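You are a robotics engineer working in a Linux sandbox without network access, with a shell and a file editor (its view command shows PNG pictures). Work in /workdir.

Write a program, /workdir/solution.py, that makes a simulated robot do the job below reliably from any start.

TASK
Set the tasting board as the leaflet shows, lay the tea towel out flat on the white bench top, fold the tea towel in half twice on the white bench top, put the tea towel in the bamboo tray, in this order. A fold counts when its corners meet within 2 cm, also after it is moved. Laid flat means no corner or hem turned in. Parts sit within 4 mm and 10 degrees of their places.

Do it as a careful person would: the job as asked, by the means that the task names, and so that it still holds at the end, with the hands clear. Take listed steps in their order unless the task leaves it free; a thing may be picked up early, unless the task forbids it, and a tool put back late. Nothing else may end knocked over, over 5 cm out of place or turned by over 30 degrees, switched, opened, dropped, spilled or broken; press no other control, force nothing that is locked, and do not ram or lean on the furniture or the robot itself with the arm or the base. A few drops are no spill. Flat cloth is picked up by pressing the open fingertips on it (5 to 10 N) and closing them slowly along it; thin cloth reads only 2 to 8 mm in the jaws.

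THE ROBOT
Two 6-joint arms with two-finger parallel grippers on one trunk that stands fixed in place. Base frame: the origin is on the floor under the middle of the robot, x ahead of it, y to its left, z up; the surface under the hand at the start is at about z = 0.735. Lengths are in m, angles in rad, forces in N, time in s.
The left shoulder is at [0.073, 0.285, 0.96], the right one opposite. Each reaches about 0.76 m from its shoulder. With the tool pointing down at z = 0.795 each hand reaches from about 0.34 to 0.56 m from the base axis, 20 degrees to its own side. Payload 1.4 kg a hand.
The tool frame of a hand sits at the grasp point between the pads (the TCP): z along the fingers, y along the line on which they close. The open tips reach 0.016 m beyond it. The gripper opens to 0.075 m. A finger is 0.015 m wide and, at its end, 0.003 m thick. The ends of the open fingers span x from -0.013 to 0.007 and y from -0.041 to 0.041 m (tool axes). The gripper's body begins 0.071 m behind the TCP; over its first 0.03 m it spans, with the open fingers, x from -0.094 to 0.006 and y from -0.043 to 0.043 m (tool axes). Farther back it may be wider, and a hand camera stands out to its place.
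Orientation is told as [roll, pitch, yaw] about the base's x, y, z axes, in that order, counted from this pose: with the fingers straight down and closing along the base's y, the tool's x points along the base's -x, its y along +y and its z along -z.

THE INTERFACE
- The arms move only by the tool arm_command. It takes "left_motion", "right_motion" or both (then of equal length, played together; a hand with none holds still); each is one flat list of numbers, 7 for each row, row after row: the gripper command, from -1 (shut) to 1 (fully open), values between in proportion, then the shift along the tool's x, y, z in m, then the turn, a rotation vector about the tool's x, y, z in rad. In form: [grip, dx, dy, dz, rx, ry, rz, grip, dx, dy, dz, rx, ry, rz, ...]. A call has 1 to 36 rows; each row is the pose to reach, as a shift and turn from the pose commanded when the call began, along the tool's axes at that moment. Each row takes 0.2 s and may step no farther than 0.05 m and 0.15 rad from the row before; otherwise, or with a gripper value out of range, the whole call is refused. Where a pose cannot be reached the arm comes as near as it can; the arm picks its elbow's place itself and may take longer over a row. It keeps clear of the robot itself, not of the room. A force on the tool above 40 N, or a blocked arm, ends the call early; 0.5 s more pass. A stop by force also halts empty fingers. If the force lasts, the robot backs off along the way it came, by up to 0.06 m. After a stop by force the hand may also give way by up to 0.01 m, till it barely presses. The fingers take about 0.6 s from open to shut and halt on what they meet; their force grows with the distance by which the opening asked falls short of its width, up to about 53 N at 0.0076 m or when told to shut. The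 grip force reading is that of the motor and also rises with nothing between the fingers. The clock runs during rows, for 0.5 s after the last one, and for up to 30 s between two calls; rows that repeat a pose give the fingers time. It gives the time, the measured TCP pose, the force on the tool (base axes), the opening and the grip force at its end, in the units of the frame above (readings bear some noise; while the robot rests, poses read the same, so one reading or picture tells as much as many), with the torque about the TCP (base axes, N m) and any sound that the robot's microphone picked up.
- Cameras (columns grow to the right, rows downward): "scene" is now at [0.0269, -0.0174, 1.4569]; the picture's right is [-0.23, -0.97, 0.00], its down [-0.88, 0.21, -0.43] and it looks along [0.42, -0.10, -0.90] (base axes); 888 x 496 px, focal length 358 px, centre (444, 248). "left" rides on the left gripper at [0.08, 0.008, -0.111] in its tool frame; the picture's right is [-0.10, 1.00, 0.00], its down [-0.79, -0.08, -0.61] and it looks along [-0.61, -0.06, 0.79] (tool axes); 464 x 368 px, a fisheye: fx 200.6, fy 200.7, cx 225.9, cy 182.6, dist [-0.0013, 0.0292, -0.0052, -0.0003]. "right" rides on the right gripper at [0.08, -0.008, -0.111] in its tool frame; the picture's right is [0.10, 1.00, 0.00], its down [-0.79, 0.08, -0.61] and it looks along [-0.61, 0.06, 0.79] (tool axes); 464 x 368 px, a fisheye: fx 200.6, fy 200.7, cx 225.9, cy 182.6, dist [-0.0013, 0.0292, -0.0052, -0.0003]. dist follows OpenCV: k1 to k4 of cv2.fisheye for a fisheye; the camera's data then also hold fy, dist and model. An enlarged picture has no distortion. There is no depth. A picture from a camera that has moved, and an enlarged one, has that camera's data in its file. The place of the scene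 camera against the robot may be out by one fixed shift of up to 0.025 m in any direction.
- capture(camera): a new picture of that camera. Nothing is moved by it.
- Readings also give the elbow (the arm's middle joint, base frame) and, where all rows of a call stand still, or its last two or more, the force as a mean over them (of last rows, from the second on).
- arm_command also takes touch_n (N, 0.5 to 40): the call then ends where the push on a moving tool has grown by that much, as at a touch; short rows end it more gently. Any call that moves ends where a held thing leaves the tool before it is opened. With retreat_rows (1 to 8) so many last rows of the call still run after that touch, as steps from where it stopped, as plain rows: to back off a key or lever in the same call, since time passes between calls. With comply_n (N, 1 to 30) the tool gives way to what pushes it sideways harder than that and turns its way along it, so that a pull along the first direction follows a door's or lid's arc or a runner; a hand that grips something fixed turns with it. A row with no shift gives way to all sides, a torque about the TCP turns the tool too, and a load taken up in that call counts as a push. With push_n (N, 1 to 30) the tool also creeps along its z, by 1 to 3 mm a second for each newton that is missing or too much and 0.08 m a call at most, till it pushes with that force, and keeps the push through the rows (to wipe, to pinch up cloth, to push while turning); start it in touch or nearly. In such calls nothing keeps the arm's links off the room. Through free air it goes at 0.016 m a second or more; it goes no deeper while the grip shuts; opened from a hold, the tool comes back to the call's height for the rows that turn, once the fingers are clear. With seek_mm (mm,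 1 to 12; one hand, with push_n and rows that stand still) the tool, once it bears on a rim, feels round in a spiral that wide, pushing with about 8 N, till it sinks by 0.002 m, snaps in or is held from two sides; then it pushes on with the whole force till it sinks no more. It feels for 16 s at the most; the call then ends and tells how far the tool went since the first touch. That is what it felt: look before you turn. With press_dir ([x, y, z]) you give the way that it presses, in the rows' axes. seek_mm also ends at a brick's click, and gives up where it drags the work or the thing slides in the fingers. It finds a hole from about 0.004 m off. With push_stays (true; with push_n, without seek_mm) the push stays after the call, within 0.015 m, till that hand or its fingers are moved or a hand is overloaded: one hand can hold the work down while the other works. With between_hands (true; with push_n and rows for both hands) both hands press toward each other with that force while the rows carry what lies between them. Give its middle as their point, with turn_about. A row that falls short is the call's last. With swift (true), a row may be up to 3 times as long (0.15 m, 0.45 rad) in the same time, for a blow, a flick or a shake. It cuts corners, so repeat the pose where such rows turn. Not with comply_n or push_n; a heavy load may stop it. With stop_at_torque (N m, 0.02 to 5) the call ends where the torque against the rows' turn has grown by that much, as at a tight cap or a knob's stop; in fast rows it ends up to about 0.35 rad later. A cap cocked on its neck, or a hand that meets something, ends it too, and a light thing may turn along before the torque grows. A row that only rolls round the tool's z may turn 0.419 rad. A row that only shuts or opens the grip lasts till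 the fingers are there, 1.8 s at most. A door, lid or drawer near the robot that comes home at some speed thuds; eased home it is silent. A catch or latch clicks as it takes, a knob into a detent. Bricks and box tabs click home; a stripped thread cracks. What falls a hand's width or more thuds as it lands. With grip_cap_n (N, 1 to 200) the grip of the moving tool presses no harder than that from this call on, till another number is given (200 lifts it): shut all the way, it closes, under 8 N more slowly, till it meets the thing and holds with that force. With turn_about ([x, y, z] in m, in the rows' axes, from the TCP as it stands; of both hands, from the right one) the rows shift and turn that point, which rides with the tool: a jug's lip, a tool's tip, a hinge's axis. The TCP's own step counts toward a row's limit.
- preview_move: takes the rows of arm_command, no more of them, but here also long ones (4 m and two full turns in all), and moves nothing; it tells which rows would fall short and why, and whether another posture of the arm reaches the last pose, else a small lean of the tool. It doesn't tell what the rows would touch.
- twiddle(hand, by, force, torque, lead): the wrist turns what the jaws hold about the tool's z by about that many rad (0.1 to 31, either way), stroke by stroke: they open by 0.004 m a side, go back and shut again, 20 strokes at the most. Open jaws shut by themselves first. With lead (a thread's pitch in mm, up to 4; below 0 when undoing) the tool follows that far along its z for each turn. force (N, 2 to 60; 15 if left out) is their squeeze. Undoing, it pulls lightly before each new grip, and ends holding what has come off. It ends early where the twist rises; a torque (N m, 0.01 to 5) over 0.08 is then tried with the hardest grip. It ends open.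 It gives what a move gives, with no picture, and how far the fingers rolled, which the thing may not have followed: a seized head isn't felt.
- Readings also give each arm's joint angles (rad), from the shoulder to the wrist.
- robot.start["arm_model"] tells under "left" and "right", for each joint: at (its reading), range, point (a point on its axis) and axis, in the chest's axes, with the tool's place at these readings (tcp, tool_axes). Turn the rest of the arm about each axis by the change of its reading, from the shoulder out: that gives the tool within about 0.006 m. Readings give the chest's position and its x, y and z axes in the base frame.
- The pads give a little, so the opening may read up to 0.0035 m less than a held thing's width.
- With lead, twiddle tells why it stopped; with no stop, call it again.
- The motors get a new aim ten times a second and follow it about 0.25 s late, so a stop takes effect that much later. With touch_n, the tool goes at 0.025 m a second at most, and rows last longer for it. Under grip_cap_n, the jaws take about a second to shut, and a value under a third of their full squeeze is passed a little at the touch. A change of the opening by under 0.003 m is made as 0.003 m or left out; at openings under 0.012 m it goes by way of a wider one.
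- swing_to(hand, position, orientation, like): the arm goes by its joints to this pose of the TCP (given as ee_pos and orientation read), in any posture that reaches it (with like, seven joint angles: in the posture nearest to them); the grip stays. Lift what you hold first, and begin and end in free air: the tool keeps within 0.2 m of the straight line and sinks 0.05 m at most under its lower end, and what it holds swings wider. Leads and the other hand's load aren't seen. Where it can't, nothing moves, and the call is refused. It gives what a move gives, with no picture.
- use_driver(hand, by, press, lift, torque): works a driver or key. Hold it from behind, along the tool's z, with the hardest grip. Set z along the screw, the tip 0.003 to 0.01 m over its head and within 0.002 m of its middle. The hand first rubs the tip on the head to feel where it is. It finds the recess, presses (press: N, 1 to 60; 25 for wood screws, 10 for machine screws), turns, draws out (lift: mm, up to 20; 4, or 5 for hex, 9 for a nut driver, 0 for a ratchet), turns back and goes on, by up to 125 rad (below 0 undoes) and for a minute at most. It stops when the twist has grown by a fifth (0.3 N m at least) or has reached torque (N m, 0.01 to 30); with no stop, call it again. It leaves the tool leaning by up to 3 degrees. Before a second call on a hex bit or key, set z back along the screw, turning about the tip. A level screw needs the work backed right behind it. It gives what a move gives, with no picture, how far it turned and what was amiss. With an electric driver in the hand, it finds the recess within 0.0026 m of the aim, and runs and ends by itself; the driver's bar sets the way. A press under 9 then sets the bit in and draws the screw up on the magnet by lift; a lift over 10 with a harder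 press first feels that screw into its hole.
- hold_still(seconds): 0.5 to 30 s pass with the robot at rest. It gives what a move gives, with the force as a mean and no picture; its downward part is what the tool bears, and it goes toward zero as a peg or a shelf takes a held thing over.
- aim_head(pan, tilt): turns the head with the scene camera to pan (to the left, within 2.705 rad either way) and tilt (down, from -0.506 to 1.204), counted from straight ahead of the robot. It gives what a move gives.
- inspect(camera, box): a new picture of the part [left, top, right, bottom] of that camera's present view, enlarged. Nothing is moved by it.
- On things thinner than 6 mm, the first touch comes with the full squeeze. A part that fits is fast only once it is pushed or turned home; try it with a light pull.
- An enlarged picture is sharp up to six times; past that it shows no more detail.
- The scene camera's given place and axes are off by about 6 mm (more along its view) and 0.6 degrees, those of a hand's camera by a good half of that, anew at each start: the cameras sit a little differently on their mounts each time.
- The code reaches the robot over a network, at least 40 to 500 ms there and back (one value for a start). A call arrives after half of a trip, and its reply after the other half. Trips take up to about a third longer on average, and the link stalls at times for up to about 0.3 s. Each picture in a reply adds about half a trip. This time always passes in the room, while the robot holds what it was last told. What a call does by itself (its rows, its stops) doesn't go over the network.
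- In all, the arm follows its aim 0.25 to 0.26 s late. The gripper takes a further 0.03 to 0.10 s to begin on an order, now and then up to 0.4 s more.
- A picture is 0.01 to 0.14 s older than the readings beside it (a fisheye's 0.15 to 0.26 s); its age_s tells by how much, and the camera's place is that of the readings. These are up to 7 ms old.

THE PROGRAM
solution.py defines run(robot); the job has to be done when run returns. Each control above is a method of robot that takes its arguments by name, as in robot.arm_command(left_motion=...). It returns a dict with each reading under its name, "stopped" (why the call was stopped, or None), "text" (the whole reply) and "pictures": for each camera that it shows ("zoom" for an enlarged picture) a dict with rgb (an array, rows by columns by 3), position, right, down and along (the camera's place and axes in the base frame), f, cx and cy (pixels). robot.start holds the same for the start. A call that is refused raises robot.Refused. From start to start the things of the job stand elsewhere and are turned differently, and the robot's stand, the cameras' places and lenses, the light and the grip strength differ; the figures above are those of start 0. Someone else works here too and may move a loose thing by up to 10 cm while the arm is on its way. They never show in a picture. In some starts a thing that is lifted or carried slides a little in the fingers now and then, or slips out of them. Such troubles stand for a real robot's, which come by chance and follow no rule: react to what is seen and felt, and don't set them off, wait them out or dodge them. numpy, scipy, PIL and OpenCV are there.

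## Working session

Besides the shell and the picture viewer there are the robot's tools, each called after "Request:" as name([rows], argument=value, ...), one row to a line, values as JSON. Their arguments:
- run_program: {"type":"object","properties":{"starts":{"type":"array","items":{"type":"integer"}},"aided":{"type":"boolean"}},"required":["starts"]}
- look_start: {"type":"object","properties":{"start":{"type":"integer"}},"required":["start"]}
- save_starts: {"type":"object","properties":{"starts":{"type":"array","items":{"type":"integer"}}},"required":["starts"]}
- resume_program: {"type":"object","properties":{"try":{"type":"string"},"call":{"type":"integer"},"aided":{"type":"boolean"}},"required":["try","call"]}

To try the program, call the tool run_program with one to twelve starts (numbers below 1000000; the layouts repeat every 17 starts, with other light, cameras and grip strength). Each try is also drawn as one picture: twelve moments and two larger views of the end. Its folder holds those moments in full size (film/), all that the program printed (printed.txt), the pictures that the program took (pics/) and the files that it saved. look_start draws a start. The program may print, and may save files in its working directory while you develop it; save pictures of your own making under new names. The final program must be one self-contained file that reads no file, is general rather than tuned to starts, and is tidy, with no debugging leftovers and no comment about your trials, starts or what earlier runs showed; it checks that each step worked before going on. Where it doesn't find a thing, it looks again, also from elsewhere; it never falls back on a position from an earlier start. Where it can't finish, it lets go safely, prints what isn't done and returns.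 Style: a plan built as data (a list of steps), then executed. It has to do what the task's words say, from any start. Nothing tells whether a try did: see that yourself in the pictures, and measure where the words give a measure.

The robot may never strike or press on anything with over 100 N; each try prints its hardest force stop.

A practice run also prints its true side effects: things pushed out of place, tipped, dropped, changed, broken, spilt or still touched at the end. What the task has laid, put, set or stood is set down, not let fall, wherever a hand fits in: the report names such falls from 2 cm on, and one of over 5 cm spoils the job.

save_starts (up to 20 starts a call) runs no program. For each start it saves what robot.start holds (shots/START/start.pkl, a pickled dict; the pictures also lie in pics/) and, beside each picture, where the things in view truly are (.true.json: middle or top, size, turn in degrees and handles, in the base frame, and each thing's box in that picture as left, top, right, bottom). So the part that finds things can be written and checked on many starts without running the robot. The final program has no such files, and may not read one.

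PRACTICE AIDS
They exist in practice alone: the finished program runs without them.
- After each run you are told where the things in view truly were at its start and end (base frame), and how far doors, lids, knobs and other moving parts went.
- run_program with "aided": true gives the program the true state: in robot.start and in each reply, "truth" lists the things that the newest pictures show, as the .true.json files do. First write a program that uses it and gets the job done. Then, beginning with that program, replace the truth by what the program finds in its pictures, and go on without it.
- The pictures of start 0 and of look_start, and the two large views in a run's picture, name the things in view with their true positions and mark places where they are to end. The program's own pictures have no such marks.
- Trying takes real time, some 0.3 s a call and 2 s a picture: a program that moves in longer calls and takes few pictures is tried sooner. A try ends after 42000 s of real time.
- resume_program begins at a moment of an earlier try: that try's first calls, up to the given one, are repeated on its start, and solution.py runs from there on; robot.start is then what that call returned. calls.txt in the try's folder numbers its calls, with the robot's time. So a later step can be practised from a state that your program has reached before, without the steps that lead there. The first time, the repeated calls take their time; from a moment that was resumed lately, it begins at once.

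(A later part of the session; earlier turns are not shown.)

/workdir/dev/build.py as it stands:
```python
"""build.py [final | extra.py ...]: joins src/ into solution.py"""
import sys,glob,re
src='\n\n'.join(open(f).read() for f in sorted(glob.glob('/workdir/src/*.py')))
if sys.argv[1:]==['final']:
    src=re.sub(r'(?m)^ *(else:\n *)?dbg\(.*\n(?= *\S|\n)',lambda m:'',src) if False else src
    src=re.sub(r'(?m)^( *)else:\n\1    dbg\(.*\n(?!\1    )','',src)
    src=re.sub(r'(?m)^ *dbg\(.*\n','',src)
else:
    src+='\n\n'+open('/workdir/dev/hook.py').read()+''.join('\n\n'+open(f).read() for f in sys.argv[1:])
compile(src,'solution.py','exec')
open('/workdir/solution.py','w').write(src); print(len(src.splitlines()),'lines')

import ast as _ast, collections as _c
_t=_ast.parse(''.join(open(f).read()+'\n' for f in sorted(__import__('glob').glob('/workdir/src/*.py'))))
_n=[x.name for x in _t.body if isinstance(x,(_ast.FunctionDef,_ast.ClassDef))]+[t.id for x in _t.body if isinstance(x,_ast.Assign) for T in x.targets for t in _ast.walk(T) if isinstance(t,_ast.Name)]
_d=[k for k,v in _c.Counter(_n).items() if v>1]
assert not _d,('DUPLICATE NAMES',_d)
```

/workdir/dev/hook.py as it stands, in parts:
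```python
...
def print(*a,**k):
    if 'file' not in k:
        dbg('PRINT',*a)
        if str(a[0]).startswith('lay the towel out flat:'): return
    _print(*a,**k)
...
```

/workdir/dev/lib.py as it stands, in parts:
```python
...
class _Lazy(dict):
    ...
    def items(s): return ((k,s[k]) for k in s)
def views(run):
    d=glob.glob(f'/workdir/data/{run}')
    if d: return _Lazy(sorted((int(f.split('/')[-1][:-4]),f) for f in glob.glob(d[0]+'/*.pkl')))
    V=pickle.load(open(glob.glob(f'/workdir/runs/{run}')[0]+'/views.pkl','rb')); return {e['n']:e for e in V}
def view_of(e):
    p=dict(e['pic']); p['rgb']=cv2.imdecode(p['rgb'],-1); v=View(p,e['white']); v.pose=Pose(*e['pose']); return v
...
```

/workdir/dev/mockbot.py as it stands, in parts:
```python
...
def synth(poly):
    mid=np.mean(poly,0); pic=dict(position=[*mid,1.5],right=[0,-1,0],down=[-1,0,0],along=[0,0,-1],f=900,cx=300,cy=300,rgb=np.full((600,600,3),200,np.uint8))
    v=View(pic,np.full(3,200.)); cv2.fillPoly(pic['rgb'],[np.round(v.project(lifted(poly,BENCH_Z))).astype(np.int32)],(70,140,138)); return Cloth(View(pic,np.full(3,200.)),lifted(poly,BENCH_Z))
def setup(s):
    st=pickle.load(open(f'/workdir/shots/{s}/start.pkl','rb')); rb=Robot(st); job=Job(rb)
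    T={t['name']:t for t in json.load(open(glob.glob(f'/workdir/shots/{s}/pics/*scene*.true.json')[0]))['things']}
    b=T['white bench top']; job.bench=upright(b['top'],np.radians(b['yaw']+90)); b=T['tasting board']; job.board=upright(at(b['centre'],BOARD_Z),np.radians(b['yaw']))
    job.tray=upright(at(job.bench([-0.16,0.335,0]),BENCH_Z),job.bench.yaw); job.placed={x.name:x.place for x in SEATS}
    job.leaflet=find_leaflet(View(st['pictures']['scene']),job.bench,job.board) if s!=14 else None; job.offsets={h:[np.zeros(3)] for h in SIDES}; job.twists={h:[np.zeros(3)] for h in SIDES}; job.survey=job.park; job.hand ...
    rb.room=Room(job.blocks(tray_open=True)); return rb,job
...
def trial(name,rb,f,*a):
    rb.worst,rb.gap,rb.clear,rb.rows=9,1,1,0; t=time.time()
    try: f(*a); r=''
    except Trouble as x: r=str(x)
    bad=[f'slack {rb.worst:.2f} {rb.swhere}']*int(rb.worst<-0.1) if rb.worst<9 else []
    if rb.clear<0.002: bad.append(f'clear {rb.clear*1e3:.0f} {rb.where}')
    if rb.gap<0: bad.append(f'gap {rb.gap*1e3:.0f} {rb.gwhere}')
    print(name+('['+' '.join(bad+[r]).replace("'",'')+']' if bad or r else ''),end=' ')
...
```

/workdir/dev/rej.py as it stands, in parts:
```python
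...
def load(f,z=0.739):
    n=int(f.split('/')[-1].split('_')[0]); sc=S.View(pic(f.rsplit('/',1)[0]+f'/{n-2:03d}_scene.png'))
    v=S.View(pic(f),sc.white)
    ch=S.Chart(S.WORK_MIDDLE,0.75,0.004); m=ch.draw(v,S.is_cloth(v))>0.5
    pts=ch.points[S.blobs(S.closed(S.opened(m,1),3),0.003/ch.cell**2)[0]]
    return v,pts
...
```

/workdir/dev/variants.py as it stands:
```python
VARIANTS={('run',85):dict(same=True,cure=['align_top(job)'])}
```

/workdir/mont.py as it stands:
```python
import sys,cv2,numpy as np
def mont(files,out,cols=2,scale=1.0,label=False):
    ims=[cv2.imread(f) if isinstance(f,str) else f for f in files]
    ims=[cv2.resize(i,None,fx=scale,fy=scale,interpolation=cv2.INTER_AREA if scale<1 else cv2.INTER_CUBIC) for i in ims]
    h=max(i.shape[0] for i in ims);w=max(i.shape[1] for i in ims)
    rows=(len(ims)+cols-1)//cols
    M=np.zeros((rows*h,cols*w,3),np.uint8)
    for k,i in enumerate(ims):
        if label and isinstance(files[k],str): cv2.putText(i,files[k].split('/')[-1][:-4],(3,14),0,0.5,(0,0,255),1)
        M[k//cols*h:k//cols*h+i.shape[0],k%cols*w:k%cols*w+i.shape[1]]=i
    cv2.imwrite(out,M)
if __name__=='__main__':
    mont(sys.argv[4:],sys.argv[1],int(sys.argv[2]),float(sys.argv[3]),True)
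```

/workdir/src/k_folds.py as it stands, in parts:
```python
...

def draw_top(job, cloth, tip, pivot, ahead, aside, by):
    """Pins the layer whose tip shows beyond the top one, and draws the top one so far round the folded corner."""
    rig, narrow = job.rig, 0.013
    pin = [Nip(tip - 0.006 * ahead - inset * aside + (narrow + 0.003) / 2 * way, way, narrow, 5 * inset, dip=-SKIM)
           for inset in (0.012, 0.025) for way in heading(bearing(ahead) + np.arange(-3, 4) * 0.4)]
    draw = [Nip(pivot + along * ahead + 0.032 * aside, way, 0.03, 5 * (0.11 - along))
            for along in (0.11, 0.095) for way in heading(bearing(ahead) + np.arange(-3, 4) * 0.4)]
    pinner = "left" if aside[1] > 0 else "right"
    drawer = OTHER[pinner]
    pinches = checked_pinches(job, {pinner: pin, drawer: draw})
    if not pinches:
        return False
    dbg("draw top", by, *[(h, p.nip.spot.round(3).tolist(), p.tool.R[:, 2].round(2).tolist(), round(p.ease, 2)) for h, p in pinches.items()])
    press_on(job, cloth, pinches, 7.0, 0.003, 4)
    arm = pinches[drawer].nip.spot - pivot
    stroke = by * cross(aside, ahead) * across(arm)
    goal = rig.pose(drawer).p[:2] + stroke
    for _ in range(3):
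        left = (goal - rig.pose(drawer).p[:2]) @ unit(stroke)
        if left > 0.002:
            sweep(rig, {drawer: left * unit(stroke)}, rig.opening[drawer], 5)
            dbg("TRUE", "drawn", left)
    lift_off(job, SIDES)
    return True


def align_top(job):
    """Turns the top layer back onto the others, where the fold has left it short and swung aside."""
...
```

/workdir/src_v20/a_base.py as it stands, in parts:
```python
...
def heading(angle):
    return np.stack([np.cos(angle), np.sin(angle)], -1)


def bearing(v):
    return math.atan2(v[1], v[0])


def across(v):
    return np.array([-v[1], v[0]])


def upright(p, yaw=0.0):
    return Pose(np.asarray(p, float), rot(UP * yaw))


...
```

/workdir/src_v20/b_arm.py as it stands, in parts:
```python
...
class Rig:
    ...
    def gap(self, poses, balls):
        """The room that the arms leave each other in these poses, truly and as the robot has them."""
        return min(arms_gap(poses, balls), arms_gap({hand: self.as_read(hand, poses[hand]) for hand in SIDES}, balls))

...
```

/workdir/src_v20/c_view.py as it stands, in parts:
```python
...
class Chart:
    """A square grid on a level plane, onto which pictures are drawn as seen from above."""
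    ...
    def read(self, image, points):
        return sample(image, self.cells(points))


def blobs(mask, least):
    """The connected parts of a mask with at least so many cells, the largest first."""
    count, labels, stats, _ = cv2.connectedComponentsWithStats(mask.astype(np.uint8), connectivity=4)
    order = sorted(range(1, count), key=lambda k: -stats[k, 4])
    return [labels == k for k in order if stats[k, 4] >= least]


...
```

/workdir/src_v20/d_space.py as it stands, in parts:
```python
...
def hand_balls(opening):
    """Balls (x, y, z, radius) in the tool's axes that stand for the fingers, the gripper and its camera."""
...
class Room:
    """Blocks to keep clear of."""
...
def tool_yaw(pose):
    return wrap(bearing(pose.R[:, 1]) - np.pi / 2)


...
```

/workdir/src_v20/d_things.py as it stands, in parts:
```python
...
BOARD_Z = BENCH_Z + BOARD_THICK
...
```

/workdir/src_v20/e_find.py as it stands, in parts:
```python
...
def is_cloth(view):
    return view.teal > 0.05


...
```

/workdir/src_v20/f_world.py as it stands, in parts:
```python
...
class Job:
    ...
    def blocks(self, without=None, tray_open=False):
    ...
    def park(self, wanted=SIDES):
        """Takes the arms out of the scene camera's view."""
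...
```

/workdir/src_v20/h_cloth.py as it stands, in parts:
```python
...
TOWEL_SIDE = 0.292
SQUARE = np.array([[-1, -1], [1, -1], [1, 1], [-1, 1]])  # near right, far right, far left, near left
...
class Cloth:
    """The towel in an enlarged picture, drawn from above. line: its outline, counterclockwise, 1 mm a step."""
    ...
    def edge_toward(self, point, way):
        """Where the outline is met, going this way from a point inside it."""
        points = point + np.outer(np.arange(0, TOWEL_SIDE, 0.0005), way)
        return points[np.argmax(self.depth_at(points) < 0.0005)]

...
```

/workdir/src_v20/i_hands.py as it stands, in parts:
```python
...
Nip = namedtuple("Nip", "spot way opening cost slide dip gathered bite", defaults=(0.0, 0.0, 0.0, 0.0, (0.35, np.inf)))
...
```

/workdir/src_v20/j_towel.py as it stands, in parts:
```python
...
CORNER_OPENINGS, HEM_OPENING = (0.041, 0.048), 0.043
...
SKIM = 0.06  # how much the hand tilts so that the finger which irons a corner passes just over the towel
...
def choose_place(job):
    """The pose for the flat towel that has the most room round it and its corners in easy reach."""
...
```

Request:
resume_program(try="072_start270", call=641, aided=true)

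```text
start 270: the program ran to its end; ended at 840 s after 3 calls; force stops 0; side effects: tasting cup is still touched; tasting towel is still touched; picture: runs/085_start270/film.png
truly, at the start (base frame, m): tasting board middle [0.502, -0.309, 0.743], turned -81.0 degrees; clay teapot middle [0.351, -0.274, 0.759], turned -94.0 degrees; teapot lid middle [0.484, -0.516, 0.748], turned 110.0 degrees; tasting cup middle [0.357, -0.09, 0.752], turned 56.0 degrees; tasting cup middle [0.262, -0.293, 0.752], turned -41.0 degrees; tasting cup middle [0.343, -0.388, 0.752], turned -80.0 degrees; tea towel middle [0.411, 0.036, 0.751], its own corners [[0.429, 0.148, 0.737], [0.376, 0.063, 0.736], [0.457, -0.059, 0.736], [0.489, 0.076, 0.742]], 25% lying open; white bench top top [0.57, -0.01, 0.735], turned -90.0 degrees; bamboo tray top [0.41, 0.325, 0.739], turned -90.0 degrees; bamboo tray middle [0.41, 0.325, 0.746], turned -90.0 degrees; leaflet middle [0.754, -0.287, 0.868], turned -89.0 degrees
truly, at the end (base frame, m): tasting board middle [0.502, -0.309, 0.743], turned -81.0 degrees; clay teapot middle [0.537, -0.305, 0.769], turned -81.0 degrees; teapot lid middle [0.537, -0.302, 0.799], turned 130.0 degrees; tasting cup middle [0.471, -0.38, 0.762], turned -15.0 degrees; tasting cup middle [0.462, -0.313, 0.762], turned 169.0 degrees; tasting cup middle [0.452, -0.248, 0.763], turned -31.0 degrees; tea towel middle [0.402, -0.029, 0.74], its own corners [[0.501, -0.106, 0.737], [0.52, -0.09, 0.736], [0.306, -0.114, 0.736], [0.304, -0.117, 0.737]], 42% lying open; white bench top top [0.57, -0.01, 0.735], turned -90.0 degrees; bamboo tray top [0.41, 0.325, 0.739], turned -90.0 degrees; bamboo tray middle [0.41, 0.325, 0.746],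 turned -90.0 degrees; leaflet middle [0.754, -0.287, 0.868], turned -89.0 degrees
Traceback (most recent call last):
  File "solution.py", line 3203, in run
    try: globals().get('main',_run)(robot)
         ~~~~~~~~~~~~~~~~~~~~~~~~~~^^^^^^^
  File "solution.py", line 3246, in main
    sweep(rig,{k:np.zeros(2) for k in SIDES},V['g']*1e-3,12); note('gath')
                                             ~^^^^^
KeyError: 'g'

real 10 clock 839.8 calls 3
```

```bash
cd /workdir/dev; sed -n 15,50p x10.py | cut -c1-260
```

```text
def main(robot):
    job=Job(robot); rig=job.rig; name=V.get('src','072')+'_start%d'%START; K=load_calls(name); M=_pickle.load(open(f'/workdir/runs/{name}/marks.pkl','rb'))
    i=min((i for i,m in enumerate(M) if m['tag']=='gathered'),key=lambda i:abs(K[max(k for k in K if k<=M[i-1]['n'])]['st']['clock']-rig.state['clock']))
    P=M[i-1]; last=K[min(k for k in K if k>P['n'])]; h=max(SIDES,key=lambda h:P['w'][h]); job.tuned=set(SIDES)
    for k in SIDES: rig.aim[k]=Pose(*last['aim'][k]); rig.opening[k]=0.073 if k==h else 0.043
    T={k:tips_of(Pose(*P['tools'][k])) for k in SIDES}; v=unit((T[h]-T[OTHER[h]])[:2]); u=across(v)*np.sign(across(v)[0])
    o=np.argsort(P['C'][:,:2]@u); o=list(o[:2][np.argsort(-P['C'][o[:2],2])])+list(o[2:][np.argsort(P['C'][o[2:],2])])
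    f=lambda v:','.join('%d'%round(x) for x in v); out=[]; z0={k:rig.pose(k).p for k in SIDES}
    def note(tag,pic=False):
        if pic:
            w=job.hand_view(h); rig.zoom(h,w,tips_of(rig.pose(h))+0.012*UP+0.035*np.concatenate([np.eye(3),-np.eye(3)]))
        C=np.array(_towel()['own_corners']); out.append('%s %s w%.1f,%.1f z%.1f'%(tag,f((C[o,:2]-P['C'][o,:2])@u*1e3*[1,1,-1,-1]),rig.width(h)*1e3,rig.width(OTHER[h])*1e3,(rig.pose(h).p-z0[h])[2]*1e3))
    if 'off' in V or 'open' in V or 'ins' in V:
        goal=rig.pose(h).shifted(at(V.get('off',0)*1e-3*u-V.get('ins',0)*1e-3*v,0)); push_on(rig,{h:[rig.pose(h).shifted(0.012*UP)]}); rig.grip([h],V.get('open',73)*1e-3)
        for _ in range(2): rig.settle(h,goal.shifted(0.01*UP))
        rig.settle(h,goal,sink=True,press=V.get('force',10.0)); out.append('moved %.1f'%((rig.pose(h).p-z0[h])[:2]@u*1e3))
    if V.get('same'):
        for n in K:
            if P['n']<n<=M[i+1]['n']: replay(rig,K,n)
        note('shut')
    elif 'do' in V: exec(V['do'],{**globals(),**locals()})
    if 1:
        sweep(rig,{k:np.zeros(2) for k in SIDES},V['g']*1e-3,12); note('gath')
        push_on(rig,{k:[rig.pose(k).shifted((k==h)*V.get('lift',0)*1e-3*UP)] for k in SIDES}); note('eased',True)
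        rig.grip(SIDES,0.0,rows=V.get('rows',1)); rig.grip(SIDES,0.0,rows=2,grip_cap_n=200); note('shut')
    if not V.get('lay'): return print(RUN,' | '.join(out))
    for n in K:
        if M[i+1]['n']<n<=M[i+5]['n']:
            if n==M[i+4]['n']+1: rig.call('hold_still',seconds=1.0)
            replay(rig,K,n)
    L=M[i+5]; v2=unit((L['tools'][h][0]-L['tools'][OTHER[h]][0])[:2]); u2=across(v2)*np.sign(across(v2)[0])
    def show(tag,C=None):
        E=np.array(_towel()['own_corners'] if C is None else C)[o]; e=(E-E[0])*1e3; O=(E[0]-L['C'][o[0]])*1e3
        print(tag,' '.join('%d,%d'%(x[:2]@v2,x[:2]@u2) for x in (O,*e[1:])),'z',f(E[:,2]*1e3-735),'=> %d'%(norm(E[:,None]-E).max()*1e3))
    print(' | '.join(out)); show('laid')
    if 'cure' not in V: return
```

```bash
cd /workdir/dev; sed -i 's/^    if 1:$/    else:/; /if not V.get(.lay.): return print/d' x10.py; echo "VARIANTS={('run',86):dict(same=True,cure=['align_top(job)'])}" > variants.py; python3 build.py x10.py; python3 - <<'E'
import pickle
e=pickle.load(open('/workdir/data/072_start270/633.pkl','rb')); print(e['cam'],list(e['pic']))
E
```

```text
3279 lines
left ['position', 'right', 'down', 'along', 'f', 'cx', 'cy', 'fy', 'dist', 'model', 'age_s', 'rgb']
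```

Request:
resume_program(try="072_start270", call=641, aided=true)

```text
start 270: the program ran to its end; ended at 868 s after 21 calls; force stops 0; side effects: none; picture: runs/086_start270/film.png
truly, at the start (base frame, m): tasting board middle [0.502, -0.309, 0.743], turned -81.0 degrees; clay teapot middle [0.351, -0.274, 0.759], turned -94.0 degrees; teapot lid middle [0.484, -0.516, 0.748], turned 110.0 degrees; tasting cup middle [0.357, -0.09, 0.752], turned 56.0 degrees; tasting cup middle [0.262, -0.293, 0.752], turned -41.0 degrees; tasting cup middle [0.343, -0.388, 0.752], turned -80.0 degrees; tea towel middle [0.411, 0.036, 0.751], its own corners [[0.429, 0.148, 0.737], [0.376, 0.063, 0.736], [0.457, -0.059, 0.736], [0.489, 0.076, 0.742]], 25% lying open; white bench top top [0.57, -0.01, 0.735], turned -90.0 degrees; bamboo tray top [0.41, 0.325, 0.739], turned -90.0 degrees; bamboo tray middle [0.41, 0.325, 0.746], turned -90.0 degrees; leaflet middle [0.754, -0.287, 0.868], turned -89.0 degrees
truly, at the end (base frame, m): tasting board middle [0.502, -0.309, 0.743], turned -81.0 degrees; clay teapot middle [0.537, -0.305, 0.769], turned -81.0 degrees; teapot lid middle [0.537, -0.302, 0.799], turned 130.0 degrees; tasting cup middle [0.471, -0.38, 0.762], turned -15.0 degrees; tasting cup middle [0.462, -0.313, 0.762], turned 169.0 degrees; tasting cup middle [0.452, -0.249, 0.762], turned -32.0 degrees; tea towel middle [0.385, -0.051, 0.739], its own corners [[0.434, -0.135, 0.74], [0.457, -0.115, 0.74], [0.456, -0.115, 0.739], [0.449, -0.119, 0.738]], 27% lying open; white bench top top [0.57, -0.01, 0.735], turned -90.0 degrees; bamboo tray top [0.41, 0.325, 0.739], turned -90.0 degrees
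shut 35,34,33,49 w4.5,3.8 z2.1
laid 0,2 -3,6 -3,8 15,-15 z 3,4,5,3 => 30
 look 40,-76 -3,7 -2,8 13,-17 z 3,4,5,5 => 30
end 40,-76 -3,7 -2,8 13,-17 z 3,4,5,5 => 30
real 87 clock 863.7 calls 21
```

```bash
cd /workdir; cut -c1-250 runs/086_start270/dbg.txt | tail -12; cat dev/mock.py | head -60; cat src/d_space.py | head -75
```

```text
   8  850.8 PRINT shut 35,34,33,49 w4.5,3.8 z2.1
   8  850.8 PRINT laid 0,2 -3,6 -3,8 15,-15 z 3,4,5,3 => 30
  15  863.7 survey [ 0.51  -0.313  0.751] -81.0375 ['teapot', 'lid', 'cup 1', 'cup 2', 'cup 3']
  17  863.7 survey [ 0.51  -0.313  0.751] -81.0036 ['teapot', 'lid', 'cup 1', 'cup 2', 'cup 3']
  18  863.7 TRUE look 0.27 0.761 [[434, -135, 740], [457, -115, 740], [456, -115, 739], [449, -119, 738]]
  18  863.7 FOLDED 2 [0.16  0.155 0.147 0.159] [0.161 0.163 0.161 0.163] [0.013 0.006 0.021 0.001] 0.2844
  18  863.7 ASKEW 0.0325 0.0242 -0.0217 0.0042
  18  863.7 PRINT  look 40,-76 -3,7 -2,8 13,-17 z 3,4,5,5 => 30
  20  863.7 survey [ 0.51  -0.313  0.751] -81.0041 ['teapot', 'lid', 'cup 1', 'cup 2', 'cup 3']
  21  863.7 TRUE look 0.27 0.761 [[434, -135, 740], [457, -115, 740], [456, -115, 739], [449, -119, 738]]
  21  863.7 PRINT end 40,-76 -3,7 -2,8 13,-17 z 3,4,5,5 => 30
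"""kinematic dry run of the towel steps on synthetic towels"""
import lib
from t16 import *
import json,time
exec(open('x2.py').read().split('class TimeUp')[0]); lib.V=V
exec(open('mockbot.py').read())
if __name__=='__main__':
    lib.dbg=lambda *a:None
    heap=synth(np.array([[0.36,-0.1],[0.5,-0.12],[0.53,0.02],[0.47,0.13],[0.35,0.1]]))
    for s in [int(a) for a in sys.argv[1:]]:
        rb,job=setup(s%17)
        if s%17==14: job.leaflet=None
        job.park(); job.place=P=choose_place(job); print(s,P.p[:2].round(2),end=' ')
        h=TOWEL_SIDE/2; rect=lambda x0,x1,y0,y1:P(lifted([[x0,y0],[x1,y0],[x1,y1],[x0,y1]],0))[:,:2]
        def lay(c): job.park(); lay_out(job,c,choose_corners(job,c,0.048,0),INSET)
        def over(c,f=turn_over,d=INSET):
            job.park(); p=hem_pinches(job,c,c.square(P.yaw))
            if not p[0]: raise Trouble('no hem')
            f(job,c,*p)
        def strokes(c,near):
            sq=c.square(P.yaw,near); out=''
            for g in c.gaps(sq):
                if flaw(g)>1: job.park(); out+='y' if stroke(job,c,sq,g) else 'N'
            if 'N' in out: raise Trouble(out)
        def shake(c,cr,l): job.park(); job.creases=[(np.array(w),1) for w in cr]; shake_out(job,c,l)
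        if os.environ.get('HEAP'):
            trial('heap',rb,lay,heap); trial('shake',rb,shake,heap,[],2); w=into_tray(job)
            for e in (1,-1):
                trial('shT',rb,shake,synth(job.tray.p[:2]+SQUARE@np.array([w,across(w)])*h/2),[w,e*across(w)],8)
                trial('shP',rb,shake,synth(rect(-h/2,h/2,-h/2,h/2)),[[-1,0],[0,e]],2)
        rb.verbose=len(sys.argv)==2; trial('over',rb,over,synth(rect(-h,h,-h,h))); trial('hemlay',rb,over,synth(rect(-h,h,-h,h)),lay_out,0.024); cl=P.p[0]-0.26-h
        flat=synth(rect(-h,h,-h,h)); ir=lib.iron; N=[0]
        def ironed(job,c,g,l=1):
            r=rb.rows; ir(job,c,g,l); N[0]+=rb.rows-r>40
        lib.iron=ironed
        for k in range(4): job.park(); trial('i%d'%k,rb,ironed,job,flat,flat.gaps(flat.square(P.yaw))[k])
        print('n',N[0],end=' '); N[0]=0
        L={'c':flat}; pl=choose_lay; sl=slide_towel
        def laid(w): way=L['way']; g=L['p'][-1].point+way*0.02; u=across(way[:2]); return synth(np.array([g[:2]-b*way[:2]+e*w*u for b,e in ((0,-1),(0,1),(h,1),(h,-1))]))
        def spy(job,fold,p,w,way,turn,goals): L['p']=pl(job,fold,p,w,way,turn,goals); L['way']=way; L['pin']=p; L['c']=laid(w/2); return L['p']
        lib.choose_lay=spy
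        def spy2(job,c,l,turn,goal):
            f=job.folds[-1]; sl(job,c,l,turn,goal); t=wrap(bearing(job.folds[-1])-bearing(f)); sh=t/turn if abs(turn)>1e-3 else 1; print('s%.1f'%t,end=' ')
            L['c']=synth(c.middle+sh*(goal-c.middle)+(lifted(c.box()-c.middle,0)@rot(UP*t).T)[:,:2])
        lib.slide_towel=spy2
        lib.look_at_towel=lambda job,l=1:(job.park(),L['c'])[1]
        def show(): print(L['p'][-1].point[:2].round(2),*['%.2f'%x for x,_ in held_poses(job,rb.room,L['pin'],L['p'][-1]).values()],end=' ')
        if rb.verbose: lib.dbg=lambda *a:a[0] in('slide','crease pinches','lengthwise') and print('\n',*a)
        job.curled_end=(1,-1)[s//17%2]
        for sg in(1,-1):
            L['c']=synth(P(lifted(SQUARE*h@np.array([[1,0.02*sg],[0.02*sg,1]]),0))[:,:2]); trial('sq',rb,pull_square,job); print(int(rb.rows>40),end=' ')
        L['c']=flat; trial('f1',rb,fold_once,job)
        if job.folds:
            show(); trial('iron',rb,iron_corners,job); print(N[0],end=' '); trial('turn',rb,turn_lengthwise,job); trial('f2',rb,fold_again,job)
        if len(job.folds)==2:
            show(); trial('iron',rb,iron_corners,job); print(N[0],end=' '); trial('turn',rb,turn_to_tray,job); job.misses['left']=int(os.environ.get('MISS',0)); trial('chk',rb,check_corners,job); trial('tray',rb,put_in_tray,job)
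        lib.choose_lay=pl; lib.slide_towel=sl; lib.iron=ir; print()
# ---------------------------------------------------------------- room for the hands

# An upright block from the bench to its top, with its corners rounded by a radius that adds to its size.
Block = namedtuple("Block", "pose half radius top")
ROBOT_BLOCKS = [Block(upright([-0.04, 0, 0]), np.array([0.2, 0.425]), 0.0, 0.85),
                *(Block(upright(shoulder(hand)), np.zeros(2), 0.08, 1.05) for hand in SIDES)]


def hand_balls(opening):
    """Balls (x, y, z, radius) in the tool's axes that stand for the fingers, the gripper and its camera."""
    balls = [(x, side * (opening / 2 + 0.002 + 0.06 * back), TIP - 0.003 - back, 0.003 + 0.06 * back)
             for side in (-1, 1) for back in (0.0, 0.01, 0.02, 0.032, 0.044, 0.056)
             for x in np.linspace(0.003, -0.005 - back, 2 + int(back / 0.012))]
    balls += [(x, side * (opening / 2 + 0.004), -0.047, 0.009) for side in (-1, 1) for x in (-0.072, -0.087)]
    balls += [(x, y, -0.085, 0.016) for x in (-0.08, -0.044, -0.008) for y in (-0.03, 0.0, 0.03)]
    balls += [(-0.044, 0, -0.125, 0.04), (-0.044, 0, -0.175, 0.05), (0.08, 0, -0.111, 0.018), (0.035, 0, -0.135, 0.012)]
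    return np.array(balls)


def robot_mask(rig, view):
    """The part of a picture that the robot's base, arms and hands take up."""
    cube = np.array(list(itertools.product((-1, 1), repeat=3)))
    clouds = [cube * [0.165, 0.43, 0.05] + [0, 0, 0.8]]
    for hand in SIDES:
        tool, joints, _ = arm_at(hand, joints_for(hand, rig.reading(hand)))
        links = [*joints[1:5], tool([-0.044, 0, -0.09])]
        clouds += [np.concatenate([a + 0.045 * cube, b + 0.045 * cube]) for a, b in zip(links, links[1:])]
        clouds += [tool(ball[:3] + ball[3] * cube) for ball in hand_balls(rig.width(hand))]
    return view.covered(clouds, 2)


class Room:
    """Blocks to keep clear of."""

    def __init__(self, blocks):
        self.blocks = list(blocks)
        self.middles = np.array([block.pose.p[:2] for block in self.blocks]).reshape(-1, 1, 2)
        self.axes = np.array([block.pose.R[:2, :2] for block in self.blocks]).reshape(-1, 2, 2)
        self.halves = np.array([block.half for block in self.blocks]).reshape(-1, 1, 2)
        self.radii, self.tops = np.array([block[2:] for block in self.blocks]).reshape(-1, 2).T[..., None]

    def distance(self, points):
        outside = np.abs((points[:, :2] - self.middles) @ self.axes) - self.halves
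        beside = norm(np.maximum(outside, 0)) + np.minimum(outside.max(-1), 0) - self.radii
        return np.maximum(beside, points[:, 2] - self.tops).min(0, initial=1.0)

    def gap(self, tool, balls):
        """The least distance of balls that ride on the tool."""
        return (self.distance(tool(balls[:, :3])) - balls[:, 3]).min()


def arms_gap(poses, balls):
    """How much room to spare the two hands, and the forearms behind them, leave each other in these poses."""
    gaps = []
    for cloud, margin in ((balls, 0.03), (HULL, 0.016)):
        left, right = (poses[hand](cloud[:, :3]) for hand in SIDES)
        gaps.append((norm(left[:, None] - right) - cloud[:, 3:] - cloud[:, 3]).min() - margin)
    left, right = (np.linspace(*arm_at(hand, joints_for(hand, poses[hand]))[1][[2, 4]], 7) for hand in SIDES)
    return min(*gaps, norm(left[:, None] - right).min() - 0.15)


def facing_out(hand, point):
    """The heading from a shoulder to a point."""
    return bearing(np.asarray(point)[:2] - shoulder(hand)[:2])


def tool_yaw(pose):
    return wrap(bearing(pose.R[:, 1]) - np.pi / 2)


def drawn_in(rig, hand, pose, least=0.2):
    """The pose, brought toward the shoulder, or else away from the robot, as far as it takes for the arm to reach it."""
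    out = at(heading(facing_out(hand, pose.p)), 0)
    shifts = [*np.outer(np.arange(0, 0.2, 0.005), -out), *np.outer(np.arange(0.01, 0.1, 0.01), [1, 0, 0]),
              *np.outer(np.arange(0.02, 0.2, 0.02), out)]
```

```bash
cd /workdir/dev; cat > e9.py <<'E'
from ed import edit
s=open('/workdir/src/k_folds.py').read()
a=s.index('def draw_top'); b=s.index('    pinner = "left"')
s=s[:a]+'''def inner_finger_nips(spots, outward):
    """The nips that have only the inner finger press, at one of these spots; the first is the best."""
    return [Nip(spot + (HEM_OPENING + 0.003) / 2 * way, way, HEM_OPENING, 0.15 * rank, dip=-SKIM)
            for rank, spot in enumerate(spots) for way in heading(bearing(outward) + np.arange(-3, 4) * 0.3)]


def draw_top(job, cloth, tip, pivot, ahead, aside, by):
    """Pins the layer whose tip shows beyond the top one, and draws the top one so far round the folded corner."""
    rig = job.rig
    pin = inner_finger_nips([tip - 0.005 * ahead - 0.015 * aside], aside + 0.5 * ahead)
    draw = inner_finger_nips([cloth.edge_toward(cloth.middle + along * ahead, -aside) + 0.03 * aside
                              for along in (0.045, 0.03)], -aside)
'''+s[b:]
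s=s.replace('''    arm = pinches[drawer].nip.spot - pivot
''','''    nip = pinches[drawer].nip
    arm = nip.spot - nip.opening / 2 * nip.way - pivot
''')
open('/workdir/src/k_folds.py','w').write(s)
E
python3 e9.py; cat > mock7.py <<'E'
import lib
from t16 import *
import json,time
exec(open('x2.py').read().split('class TimeUp')[0]); lib.V=V
exec(open('mockbot.py').read())
lib.dbg=lambda *a:a[0]=='draw top' and print([(x[2],x[3]) for x in a[2:]],end=' ')
for s in [int(a) for a in sys.argv[1:]]:
    rb,job=setup(s%17)
    if s%17==14: job.leaflet=None
    job.park(); job.place=P=choose_place(job); print('\n',s,P.p[:2].round(2),end=' ')
    h=TOWEL_SIDE/2; ahead=P.R[:2,0]
    for e in (1,-1):
        aside=e*across(ahead); m=P.p[:2]+0.04*ahead; c=synth(m+SQUARE@np.array([ahead,across(ahead)])*h/2); job.park()
        trial('draw',rb,draw_top,job,c,m+h/2*(ahead+aside),m-h/2*(ahead+aside),ahead,aside,0.15)
E
python3 mock7.py 15 0 1 2 5 9 | sed 's/np.float64//g'; echo "VARIANTS={('run',87):dict(same=True,cure=['align_top(job)'])}" > variants.py; python3 build.py x10.py
```

```text
 15 [0.42 0.01] [([0.24, 0.09, -0.97], 0.91), ([0.57, 0.13, -0.81], 0.82)] draw[gap -7 [press_on, settle, [[0.53, 0.09, 0.76], [0.51, -0.05, 0.78]], [(-0.97), (-0.81)]] ] [([0.45, 0.37, -0.81], 0.81), ([-0.05, 0.04, -1.0], 0.83)] draw 
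 0 [ 0.41 -0.09] [([0.55, -0.47, -0.7], 0.72), ([-0.03, -0.05, -1.0], 0.89)] draw [([-0.03, -0.05, -1.0], 0.91), ([0.48, -0.54, -0.7], 0.71)] draw 
 1 [ 0.41 -0.06] [([0.66, -0.28, -0.7], 0.73), ([-0.03, -0.05, -1.0], 0.88)] draw [([0.25, -0.02, -0.97], 0.96), ([0.62, -0.37, -0.7], 0.74)] draw 
 2 [ 0.45 -0.  ] [([0.36, 0.11, -0.93], 0.87), ([0.57, 0.34, -0.75], 0.77)] draw[gap -7 [press_on, settle, [[0.56, 0.07, 0.76], [0.54, -0.07, 0.78]], [(-0.93), (-0.75)]] ] [([0.36, -0.11, -0.93], 0.88), ([0.57, -0.34, -0.75], 0.78)] draw[gap -7 [press_on, settle, [[0.54, 0.06, 0.78], [0.56, -0.08, 0.76]], [(-0.75), (-0.93)]] ] 
 5 [0.4 0.1] [([-0.03, 0.05, -1.0], 0.92), ([0.48, 0.54, -0.7], 0.71)] draw [([0.55, 0.47, -0.7], 0.73), ([-0.03, 0.05, -1.0], 0.89)] draw 
 9 [ 0.42 -0.05] [([0.66, -0.28, -0.7], 0.74), ([-0.03, -0.05, -1.0], 0.88)] draw [([0.08, -0.1, -0.99], 0.88), ([0.64, -0.15, -0.75], 0.76)] draw 3285 lines
```

```bash
cd /workdir/dev; sed -i 's/checked_pinches(job, {pinner: pin, drawer: draw})/checked_pinches(job, {pinner: pin, drawer: draw}, spare=0.012)/' ../src/k_folds.py; sed -i 's/return \[Nip(spot + (HEM_OPENING + 0.003) \/ 2 \* way, way, HEM_OPENING, 0.15 \* rank, dip=-SKIM)/return [Nip(spot + 0.029 * way, way, 0.055, 0.15 * rank, dip=-SKIM)/' ../src/k_folds.py; python3 mock7.py 15 2 9 | sed 's/np.float64//g'; python3 build.py x10.py
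```

```text
 15 [0.42 0.01] [([0.45, -0.37, -0.81], 0.8), ([0.03, -0.13, -0.99], 0.82)] draw [([0.45, 0.37, -0.81], 0.81), ([-0.05, 0.04, -1.0], 0.83)] draw 
 2 [ 0.45 -0.  ] [([0.36, 0.11, -0.93], 0.88), ([0.57, 0.34, -0.75], 0.77)] draw [([0.36, -0.11, -0.93], 0.88), ([0.57, -0.34, -0.75], 0.77)] draw 
 9 [ 0.42 -0.05] [([0.55, -0.47, -0.7], 0.71), ([-0.03, -0.05, -1.0], 0.88)] draw [([0.08, -0.1, -0.99], 0.9), ([0.64, -0.15, -0.75], 0.76)] draw 3285 lines
```

Request:
resume_program(try="072_start270", call=641, aided=true)

```text
start 270: the program ran to its end; ended at 868 s after 21 calls; force stops 0; side effects: none; picture: runs/087_start270/film.png
truly, at the start (base frame, m): tasting board middle [0.502, -0.309, 0.743], turned -81.0 degrees; clay teapot middle [0.351, -0.274, 0.759], turned -94.0 degrees; teapot lid middle [0.484, -0.516, 0.748], turned 110.0 degrees; tasting cup middle [0.357, -0.09, 0.752], turned 56.0 degrees; tasting cup middle [0.262, -0.293, 0.752], turned -41.0 degrees; tasting cup middle [0.343, -0.388, 0.752], turned -80.0 degrees; tea towel middle [0.411, 0.036, 0.751], its own corners [[0.429, 0.148, 0.737], [0.376, 0.063, 0.736], [0.457, -0.059, 0.736], [0.489, 0.076, 0.742]], 25% lying open; white bench top top [0.57, -0.01, 0.735], turned -90.0 degrees; bamboo tray top [0.41, 0.325, 0.739], turned -90.0 degrees; bamboo tray middle [0.41, 0.325, 0.746], turned -90.0 degrees; leaflet middle [0.754, -0.287, 0.868], turned -89.0 degrees
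truly, at the end (base frame, m): tasting board middle [0.502, -0.309, 0.743], turned -81.0 degrees; clay teapot middle [0.537, -0.305, 0.769], turned -81.0 degrees; teapot lid middle [0.537, -0.302, 0.799], turned 130.0 degrees; tasting cup middle [0.471, -0.38, 0.762], turned -15.0 degrees; tasting cup middle [0.462, -0.313, 0.762], turned 169.0 degrees; tasting cup middle [0.452, -0.249, 0.762], turned -32.0 degrees; tea towel middle [0.384, -0.051, 0.739], its own corners [[0.434, -0.134, 0.741], [0.457, -0.114, 0.74], [0.455, -0.115, 0.739], [0.448, -0.118, 0.738]], 28% lying open; white bench top top [0.57, -0.01, 0.735], turned -90.0 degrees; bamboo tray top [0.41, 0.325, 0.739], turned -90.0 degrees
shut 35,34,33,49 w4.5,4.2 z2.1
laid 0,1 -3,6 -3,9 15,-14 z 3,4,5,4 => 30
 look 38,-76 -2,7 -2,9 13,-16 z 3,4,5,6 => 30
end 38,-76 -2,7 -2,9 13,-16 z 3,4,5,6 => 30
real 88 clock 863.8 calls 21
```

```bash
cd /workdir; cut -c1-200 runs/087_start270/dbg.txt | grep -v TRUE | tail -8; cat dev/mockbot.py | head -70; grep -n "^def synth" -A12 dev/t16.py dev/mockbot.py | head -30
```

```text
   8  850.9 PRINT laid 0,1 -3,6 -3,9 15,-14 z 3,4,5,4 => 30
  15  863.8 survey [ 0.51  -0.313  0.751] -81.0192 ['teapot', 'lid', 'cup 1', 'cup 2', 'cup 3']
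  17  863.8 survey [ 0.51  -0.312  0.751] -81.0032 ['teapot', 'lid', 'cup 1', 'cup 2', 'cup 3']
  18  863.8 FOLDED 2 [0.16  0.155 0.147 0.159] [0.161 0.163 0.161 0.163] [0.013 0.005 0.021 0.001] 0.2841
  18  863.8 ASKEW 0.0323 0.0239 -0.0217 0.0035
  18  863.8 PRINT  look 38,-76 -2,7 -2,9 13,-16 z 3,4,5,6 => 30
  20  863.8 survey [ 0.51  -0.312  0.751] -81.005 ['teapot', 'lid', 'cup 1', 'cup 2', 'cup 3']
  21  863.8 PRINT end 38,-76 -2,7 -2,9 13,-16 z 3,4,5,6 => 30
class Robot:
    class Refused(Exception): pass
    def __init__(s,st):
        s.start={k:v for k,v in st.items() if k!='pictures'}; s.st=dict(s.start); s.worst=9; s.rows=0; s.gap=1; s.room=None; s.clear=1
        s.P={h:Rig(s).reading(h) for h in SIDES}
    def preview_move(s,**k): return dict(text='')
    def hold_still(s,**k): return dict(s.st,stopped=None,text='')
    def arm_command(s,**k):
        rows={}; where=[f.name for f in __import__('traceback').extract_stack() if f.name not in('move','play','call','_c','arm_command','trial','<module>','push_on','haul')][-2:]
        for h in SIDES:
            if h+'_motion' not in k: continue
            R=np.reshape(k[h+'_motion'],(-1,7)); assert len(R)<=36; P0=s.P[h]; last=P0; rows[h]=[]
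            for r in R:
                P=P0@Pose(r[1:4],rot(r[4:])); m=3 if k.get('swift') else 1; assert norm(P.p-last.p)<0.0501*m and norm(rotvec(last.R.T@P.R))<0.1501*m; last=P; A=P; P=P.shifted(UP*max(BENCH_Z+0.001-tips_of(P)[2],0)); rows[h].append(A)
                w=min(slack(h,P),body_gap(h,A)/0.015)
                if w<s.worst: s.worst=w; s.swhere=(h[0],P.p.round(2).tolist(),*where)
                if s.room:
                    B=hand_balls(max((r[0]+1)/2*.075,0.002)); g=s.room.gap(P,B)
                    if g<s.clear: s.clear=g; s.where=(h[0],P.p.round(2).tolist(),int(np.argmin([Room([b]).gap(P,B) for b in s.room.blocks])),*where)
            s.P[h]=A; s.st[h+'_ee_pos']=P.p; s.st[h+'_orientation']=Rotation.from_matrix(P.R@TOOL_DOWN).as_euler('xyz'); s.st[h+'_gripper_width']=max((r[0]+1)/2*.075,0.004)
            s.st[h+"_contact_force"]=[0,0,0]; s.st[h+'_joint angles']=np.insert(joints_for(h,P),2,0)
        s.rows+=len(R)
        if k.get('swift') and 0: h='left'; print('swift',[round(float(norm(b.p-a.p)),3) for a,b in zip(rows[h],rows[h][1:])],[round(float(P.R[2,2]),2) for P in rows[h]])
        for i in range(0,len(R),2):
            g=arms_gap({h:rows[h][i] if h in rows else s.P[h] for h in SIDES},hand_balls(0.02))
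            if g<s.gap: s.gap=g; s.gwhere=where+[np.round([rows[h][i].p if h in rows else s.P[h].p for h in SIDES],2).tolist(),[round((rows[h][i] if h in rows else s.P[h]).R[2,2],2) for h in SIDES]]
        return dict(s.st,stopped=None,text='')
def synth(poly):
    mid=np.mean(poly,0); pic=dict(position=[*mid,1.5],right=[0,-1,0],down=[-1,0,0],along=[0,0,-1],f=900,cx=300,cy=300,rgb=np.full((600,600,3),200,np.uint8))
    v=View(pic,np.full(3,200.)); cv2.fillPoly(pic['rgb'],[np.round(v.project(lifted(poly,BENCH_Z))).astype(np.int32)],(70,140,138)); return Cloth(View(pic,np.full(3,200.)),lifted(poly,BENCH_Z))
def setup(s):
    st=pickle.load(open(f'/workdir/shots/{s}/start.pkl','rb')); rb=Robot(st); job=Job(rb)
    T={t['name']:t for t in json.load(open(glob.glob(f'/workdir/shots/{s}/pics/*scene*.true.json')[0]))['things']}
    b=T['white bench top']; job.bench=upright(b['top'],np.radians(b['yaw']+90)); b=T['tasting board']; job.board=upright(at(b['centre'],BOARD_Z),np.radians(b['yaw']))
    job.tray=upright(at(job.bench([-0.16,0.335,0]),BENCH_Z),job.bench.yaw); job.placed={x.name:x.place for x in SEATS}
    job.leaflet=find_leaflet(View(st['pictures']['scene']),job.bench,job.board) if s!=14 else None; job.offsets={h:[np.zeros(3)] for h in SIDES}; job.twists={h:[np.zeros(3)] for h in SIDES}; job.survey=job.park; job.hand_view=lambda h:None
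    rb.room=Room(job.blocks(tray_open=True)); return rb,job
lib.sight_cloth=lib.sight_close=lambda *a:None
def trial(name,rb,f,*a):
    rb.worst,rb.gap,rb.clear,rb.rows=9,1,1,0; t=time.time()
    try: f(*a); r=''
    except Trouble as x: r=str(x)
    bad=[f'slack {rb.worst:.2f} {rb.swhere}']*int(rb.worst<-0.1) if rb.worst<9 else []
    if rb.clear<0.002: bad.append(f'clear {rb.clear*1e3:.0f} {rb.where}')
    if rb.gap<0: bad.append(f'gap {rb.gap*1e3:.0f} {rb.gwhere}')
    print(name+('['+' '.join(bad+[r]).replace("'",'')+']' if bad or r else ''),end=' ')
_hang=lib.hang_up
def _h(job,c,p):
    t,a=_hang(job,c,p); return t,0.25
lib.hang_up=_h
lib.wind_up=lambda *a:np.zeros(6); lib.JOINT_DRAG=lib.JOINT_DRAG*0.001
dev/mockbot.py:28:def synth(poly):
dev/mockbot.py-29-    mid=np.mean(poly,0); pic=dict(position=[*mid,1.5],right=[0,-1,0],down=[-1,0,0],along=[0,0,-1],f=900,cx=300,cy=300,rgb=np.full((600,600,3),200,np.uint8))
dev/mockbot.py-30-    v=View(pic,np.full(3,200.)); cv2.fillPoly(pic['rgb'],[np.round(v.project(lifted(poly,BENCH_Z))).astype(np.int32)],(70,140,138)); return Cloth(View(pic,np.full(3,200.)),lifted(poly,BENCH_Z))
dev/mockbot.py-31-def setup(s):
dev/mockbot.py-32-    st=pickle.load(open(f'/workdir/shots/{s}/start.pkl','rb')); rb=Robot(st); job=Job(rb)
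dev/mockbot.py-33-    T={t['name']:t for t in json.load(open(glob.glob(f'/workdir/shots/{s}/pics/*scene*.true.json')[0]))['things']}
dev/mockbot.py-34-    b=T['white bench top']; job.bench=upright(b['top'],np.radians(b['yaw']+90)); b=T['tasting board']; job.board=upright(at(b['centre'],BOARD_Z),np.radians(b['yaw']))
dev/mockbot.py-35-    job.tray=upright(at(job.bench([-0.16,0.335,0]),BENCH_Z),job.bench.yaw); job.placed={x.name:x.place for x in SEATS}
dev/mockbot.py-36-    job.leaflet=find_leaflet(View(st['pictures']['scene']),job.bench,job.board) if s!=14 else None; job.offsets={h:[np.zeros(3)] for h in SIDES}; job.twists={h:[np.zeros(3)] for h in SIDES}; job.survey=job.park; job.hand_view=lambda h:None
dev/mockbot.py-37-    rb.room=Room(job.blocks(tray_open=True)); return rb,job
dev/mockbot.py-38-lib.sight_cloth=lib.sight_close=lambda *a:None
dev/mockbot.py-39-def trial(name,rb,f,*a):
dev/mockbot.py-40-    rb.worst,rb.gap,rb.clear,rb.rows=9,1,1,0; t=time.time()
```

```bash
cd /workdir/dev; cat > mock8.py <<'E'
import lib
from t16 import *
import json,time
exec(open('x2.py').read().split('class TimeUp')[0]); lib.V=V
exec(open('mockbot.py').read())
lib.dbg=lambda *a:a[0]=='draw top' and print([(x[1],x[2],x[3]) for x in a[2:]],end=' ')
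rb,job=setup(15); job.park(); job.place=choose_place(job); job.board=upright([0.51,-0.313,BOARD_Z],np.radians(-81))
e=views('087_start270')[18]; v=view_of(e); ch=Chart([0.39,-0.05],0.25,0.004); c=Cloth(v,ch.points[blobs(ch.draw(v,is_cloth(v))>0.5,100)[0]],0.739)
lib.look_at_towel=lambda job,l=1:c; job.folds=[np.array([0,1.]),np.array([-1.,0])]
po=lib.pinch_options
def spy(job,room,hand,nips):
    r=po(job,room,hand,nips); print(hand,len(r),[(round(bearing(p.nip.way),1),round(tool_yaw(p.tool),1),round(float(np.arccos(-p.tool.R[2,2])),1)) for p in r[:24:2]]); return r
lib.pinch_options=spy
trial('al',rb,align_top,job)
E
python3 mock8.py | sed 's/np.float64//g'
```

```text
right 53 [(-1.1, 0.4, 0.1), (-1.1, 0.4, 0.3), (-1.4, 0.1, 0.1), (-0.8, 0.7, 0.1), (-1.1, 0.4, 0.4), (-1.7, -0.2, 0.1), (-1.7, -0.2, 0.1), (-1.4, 0.1, 0.4), (-0.8, 0.7, 0.4), (-1.1, 0.4, 0.5), (-0.2, 1.3, 0.1), (-0.2, 1.3, 0.1)]
left 136 [(0.9, -0.6, 0.1), (1.2, -0.3, 0.1), (0.9, -0.6, 0.4), (1.5, -0.0, 0.1), (1.2, -0.3, 0.4), (1.5, -0.0, 0.3), (1.8, 0.3, 0.1), (1.5, -0.0, 0.4), (1.8, 0.3, 0.3), (2.1, 0.6, 0.1), (2.1, 0.6, 0.1), (1.8, 0.3, 0.4)]
al 
```

```bash
cd /workdir/dev; cat >> mock8.py <<'E'
lib.pinch_options=po
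def pp(job,nips,spare=0):
    room=Room(job.blocks()); O=[po(job,room,h,n) for h,n in nips.items()]; B=hand_balls(0.05); t=time.time()
    R=[(job.rig.gap(dict(zip(nips,(a.tool,b.tool))),B),a,b) for a in O[0] for b in O[1]]; print(time.time()-t)
    for lim in (0.0,0.01,0.016,0.025,0.035):
        ok=[r for r in R if r[0]>lim]
        if ok:
            g,a,b=max(ok,key=lambda r:r[1].ease+r[2].ease); print(lim,len(ok),'%.3f'%g,[(p.nip.spot.round(3),round(tool_yaw(p.tool),1),round(float(np.arccos(-p.tool.R[2,2])),1),round(p.ease,2),[k for k,x in enumerate(o) if x is p]) for p,o in zip((a,b),O)])
lib.checked_pinches=pp
align_top(job)
E
python3 mock8.py | sed 's/np.float64//g' | tail -6
```

```text
right 53 [(-1.1, 0.4, 0.1), (-1.1, 0.4, 0.3), (-1.4, 0.1, 0.1), (-0.8, 0.7, 0.1), (-1.1, 0.4, 0.4), (-1.7, -0.2, 0.1), (-1.7, -0.2, 0.1), (-1.4, 0.1, 0.4), (-0.8, 0.7, 0.4), (-1.1, 0.4, 0.5), (-0.2, 1.3, 0.1), (-0.2, 1.3, 0.1)]
left 136 [(0.9, -0.6, 0.1), (1.2, -0.3, 0.1), (0.9, -0.6, 0.4), (1.5, -0.0, 0.1), (1.2, -0.3, 0.4), (1.5, -0.0, 0.3), (1.8, 0.3, 0.1), (1.5, -0.0, 0.4), (1.8, 0.3, 0.3), (2.1, 0.6, 0.1), (2.1, 0.6, 0.1), (1.8, 0.3, 0.4)]
al 5.529501914978027
0.0 348 0.000 [(array([ 0.455, -0.129]), -0.2, 0.1, 0.93, [10]), (array([0.437, 0.009]), -0.0, 0.5, 0.82, [23])]
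0.01 52 0.010 [(array([ 0.455, -0.129]), -0.2, 0.1, 0.93, [10]), (array([0.445, 0.007]), -0.3, 0.8, 0.71, [70])]
0.016 6 0.017 [(array([ 0.455, -0.129]), -0.2, 0.1, 0.93, [10]), (array([0.422, 0.01 ]), -0.0, 0.7, 0.57, [110])]
```

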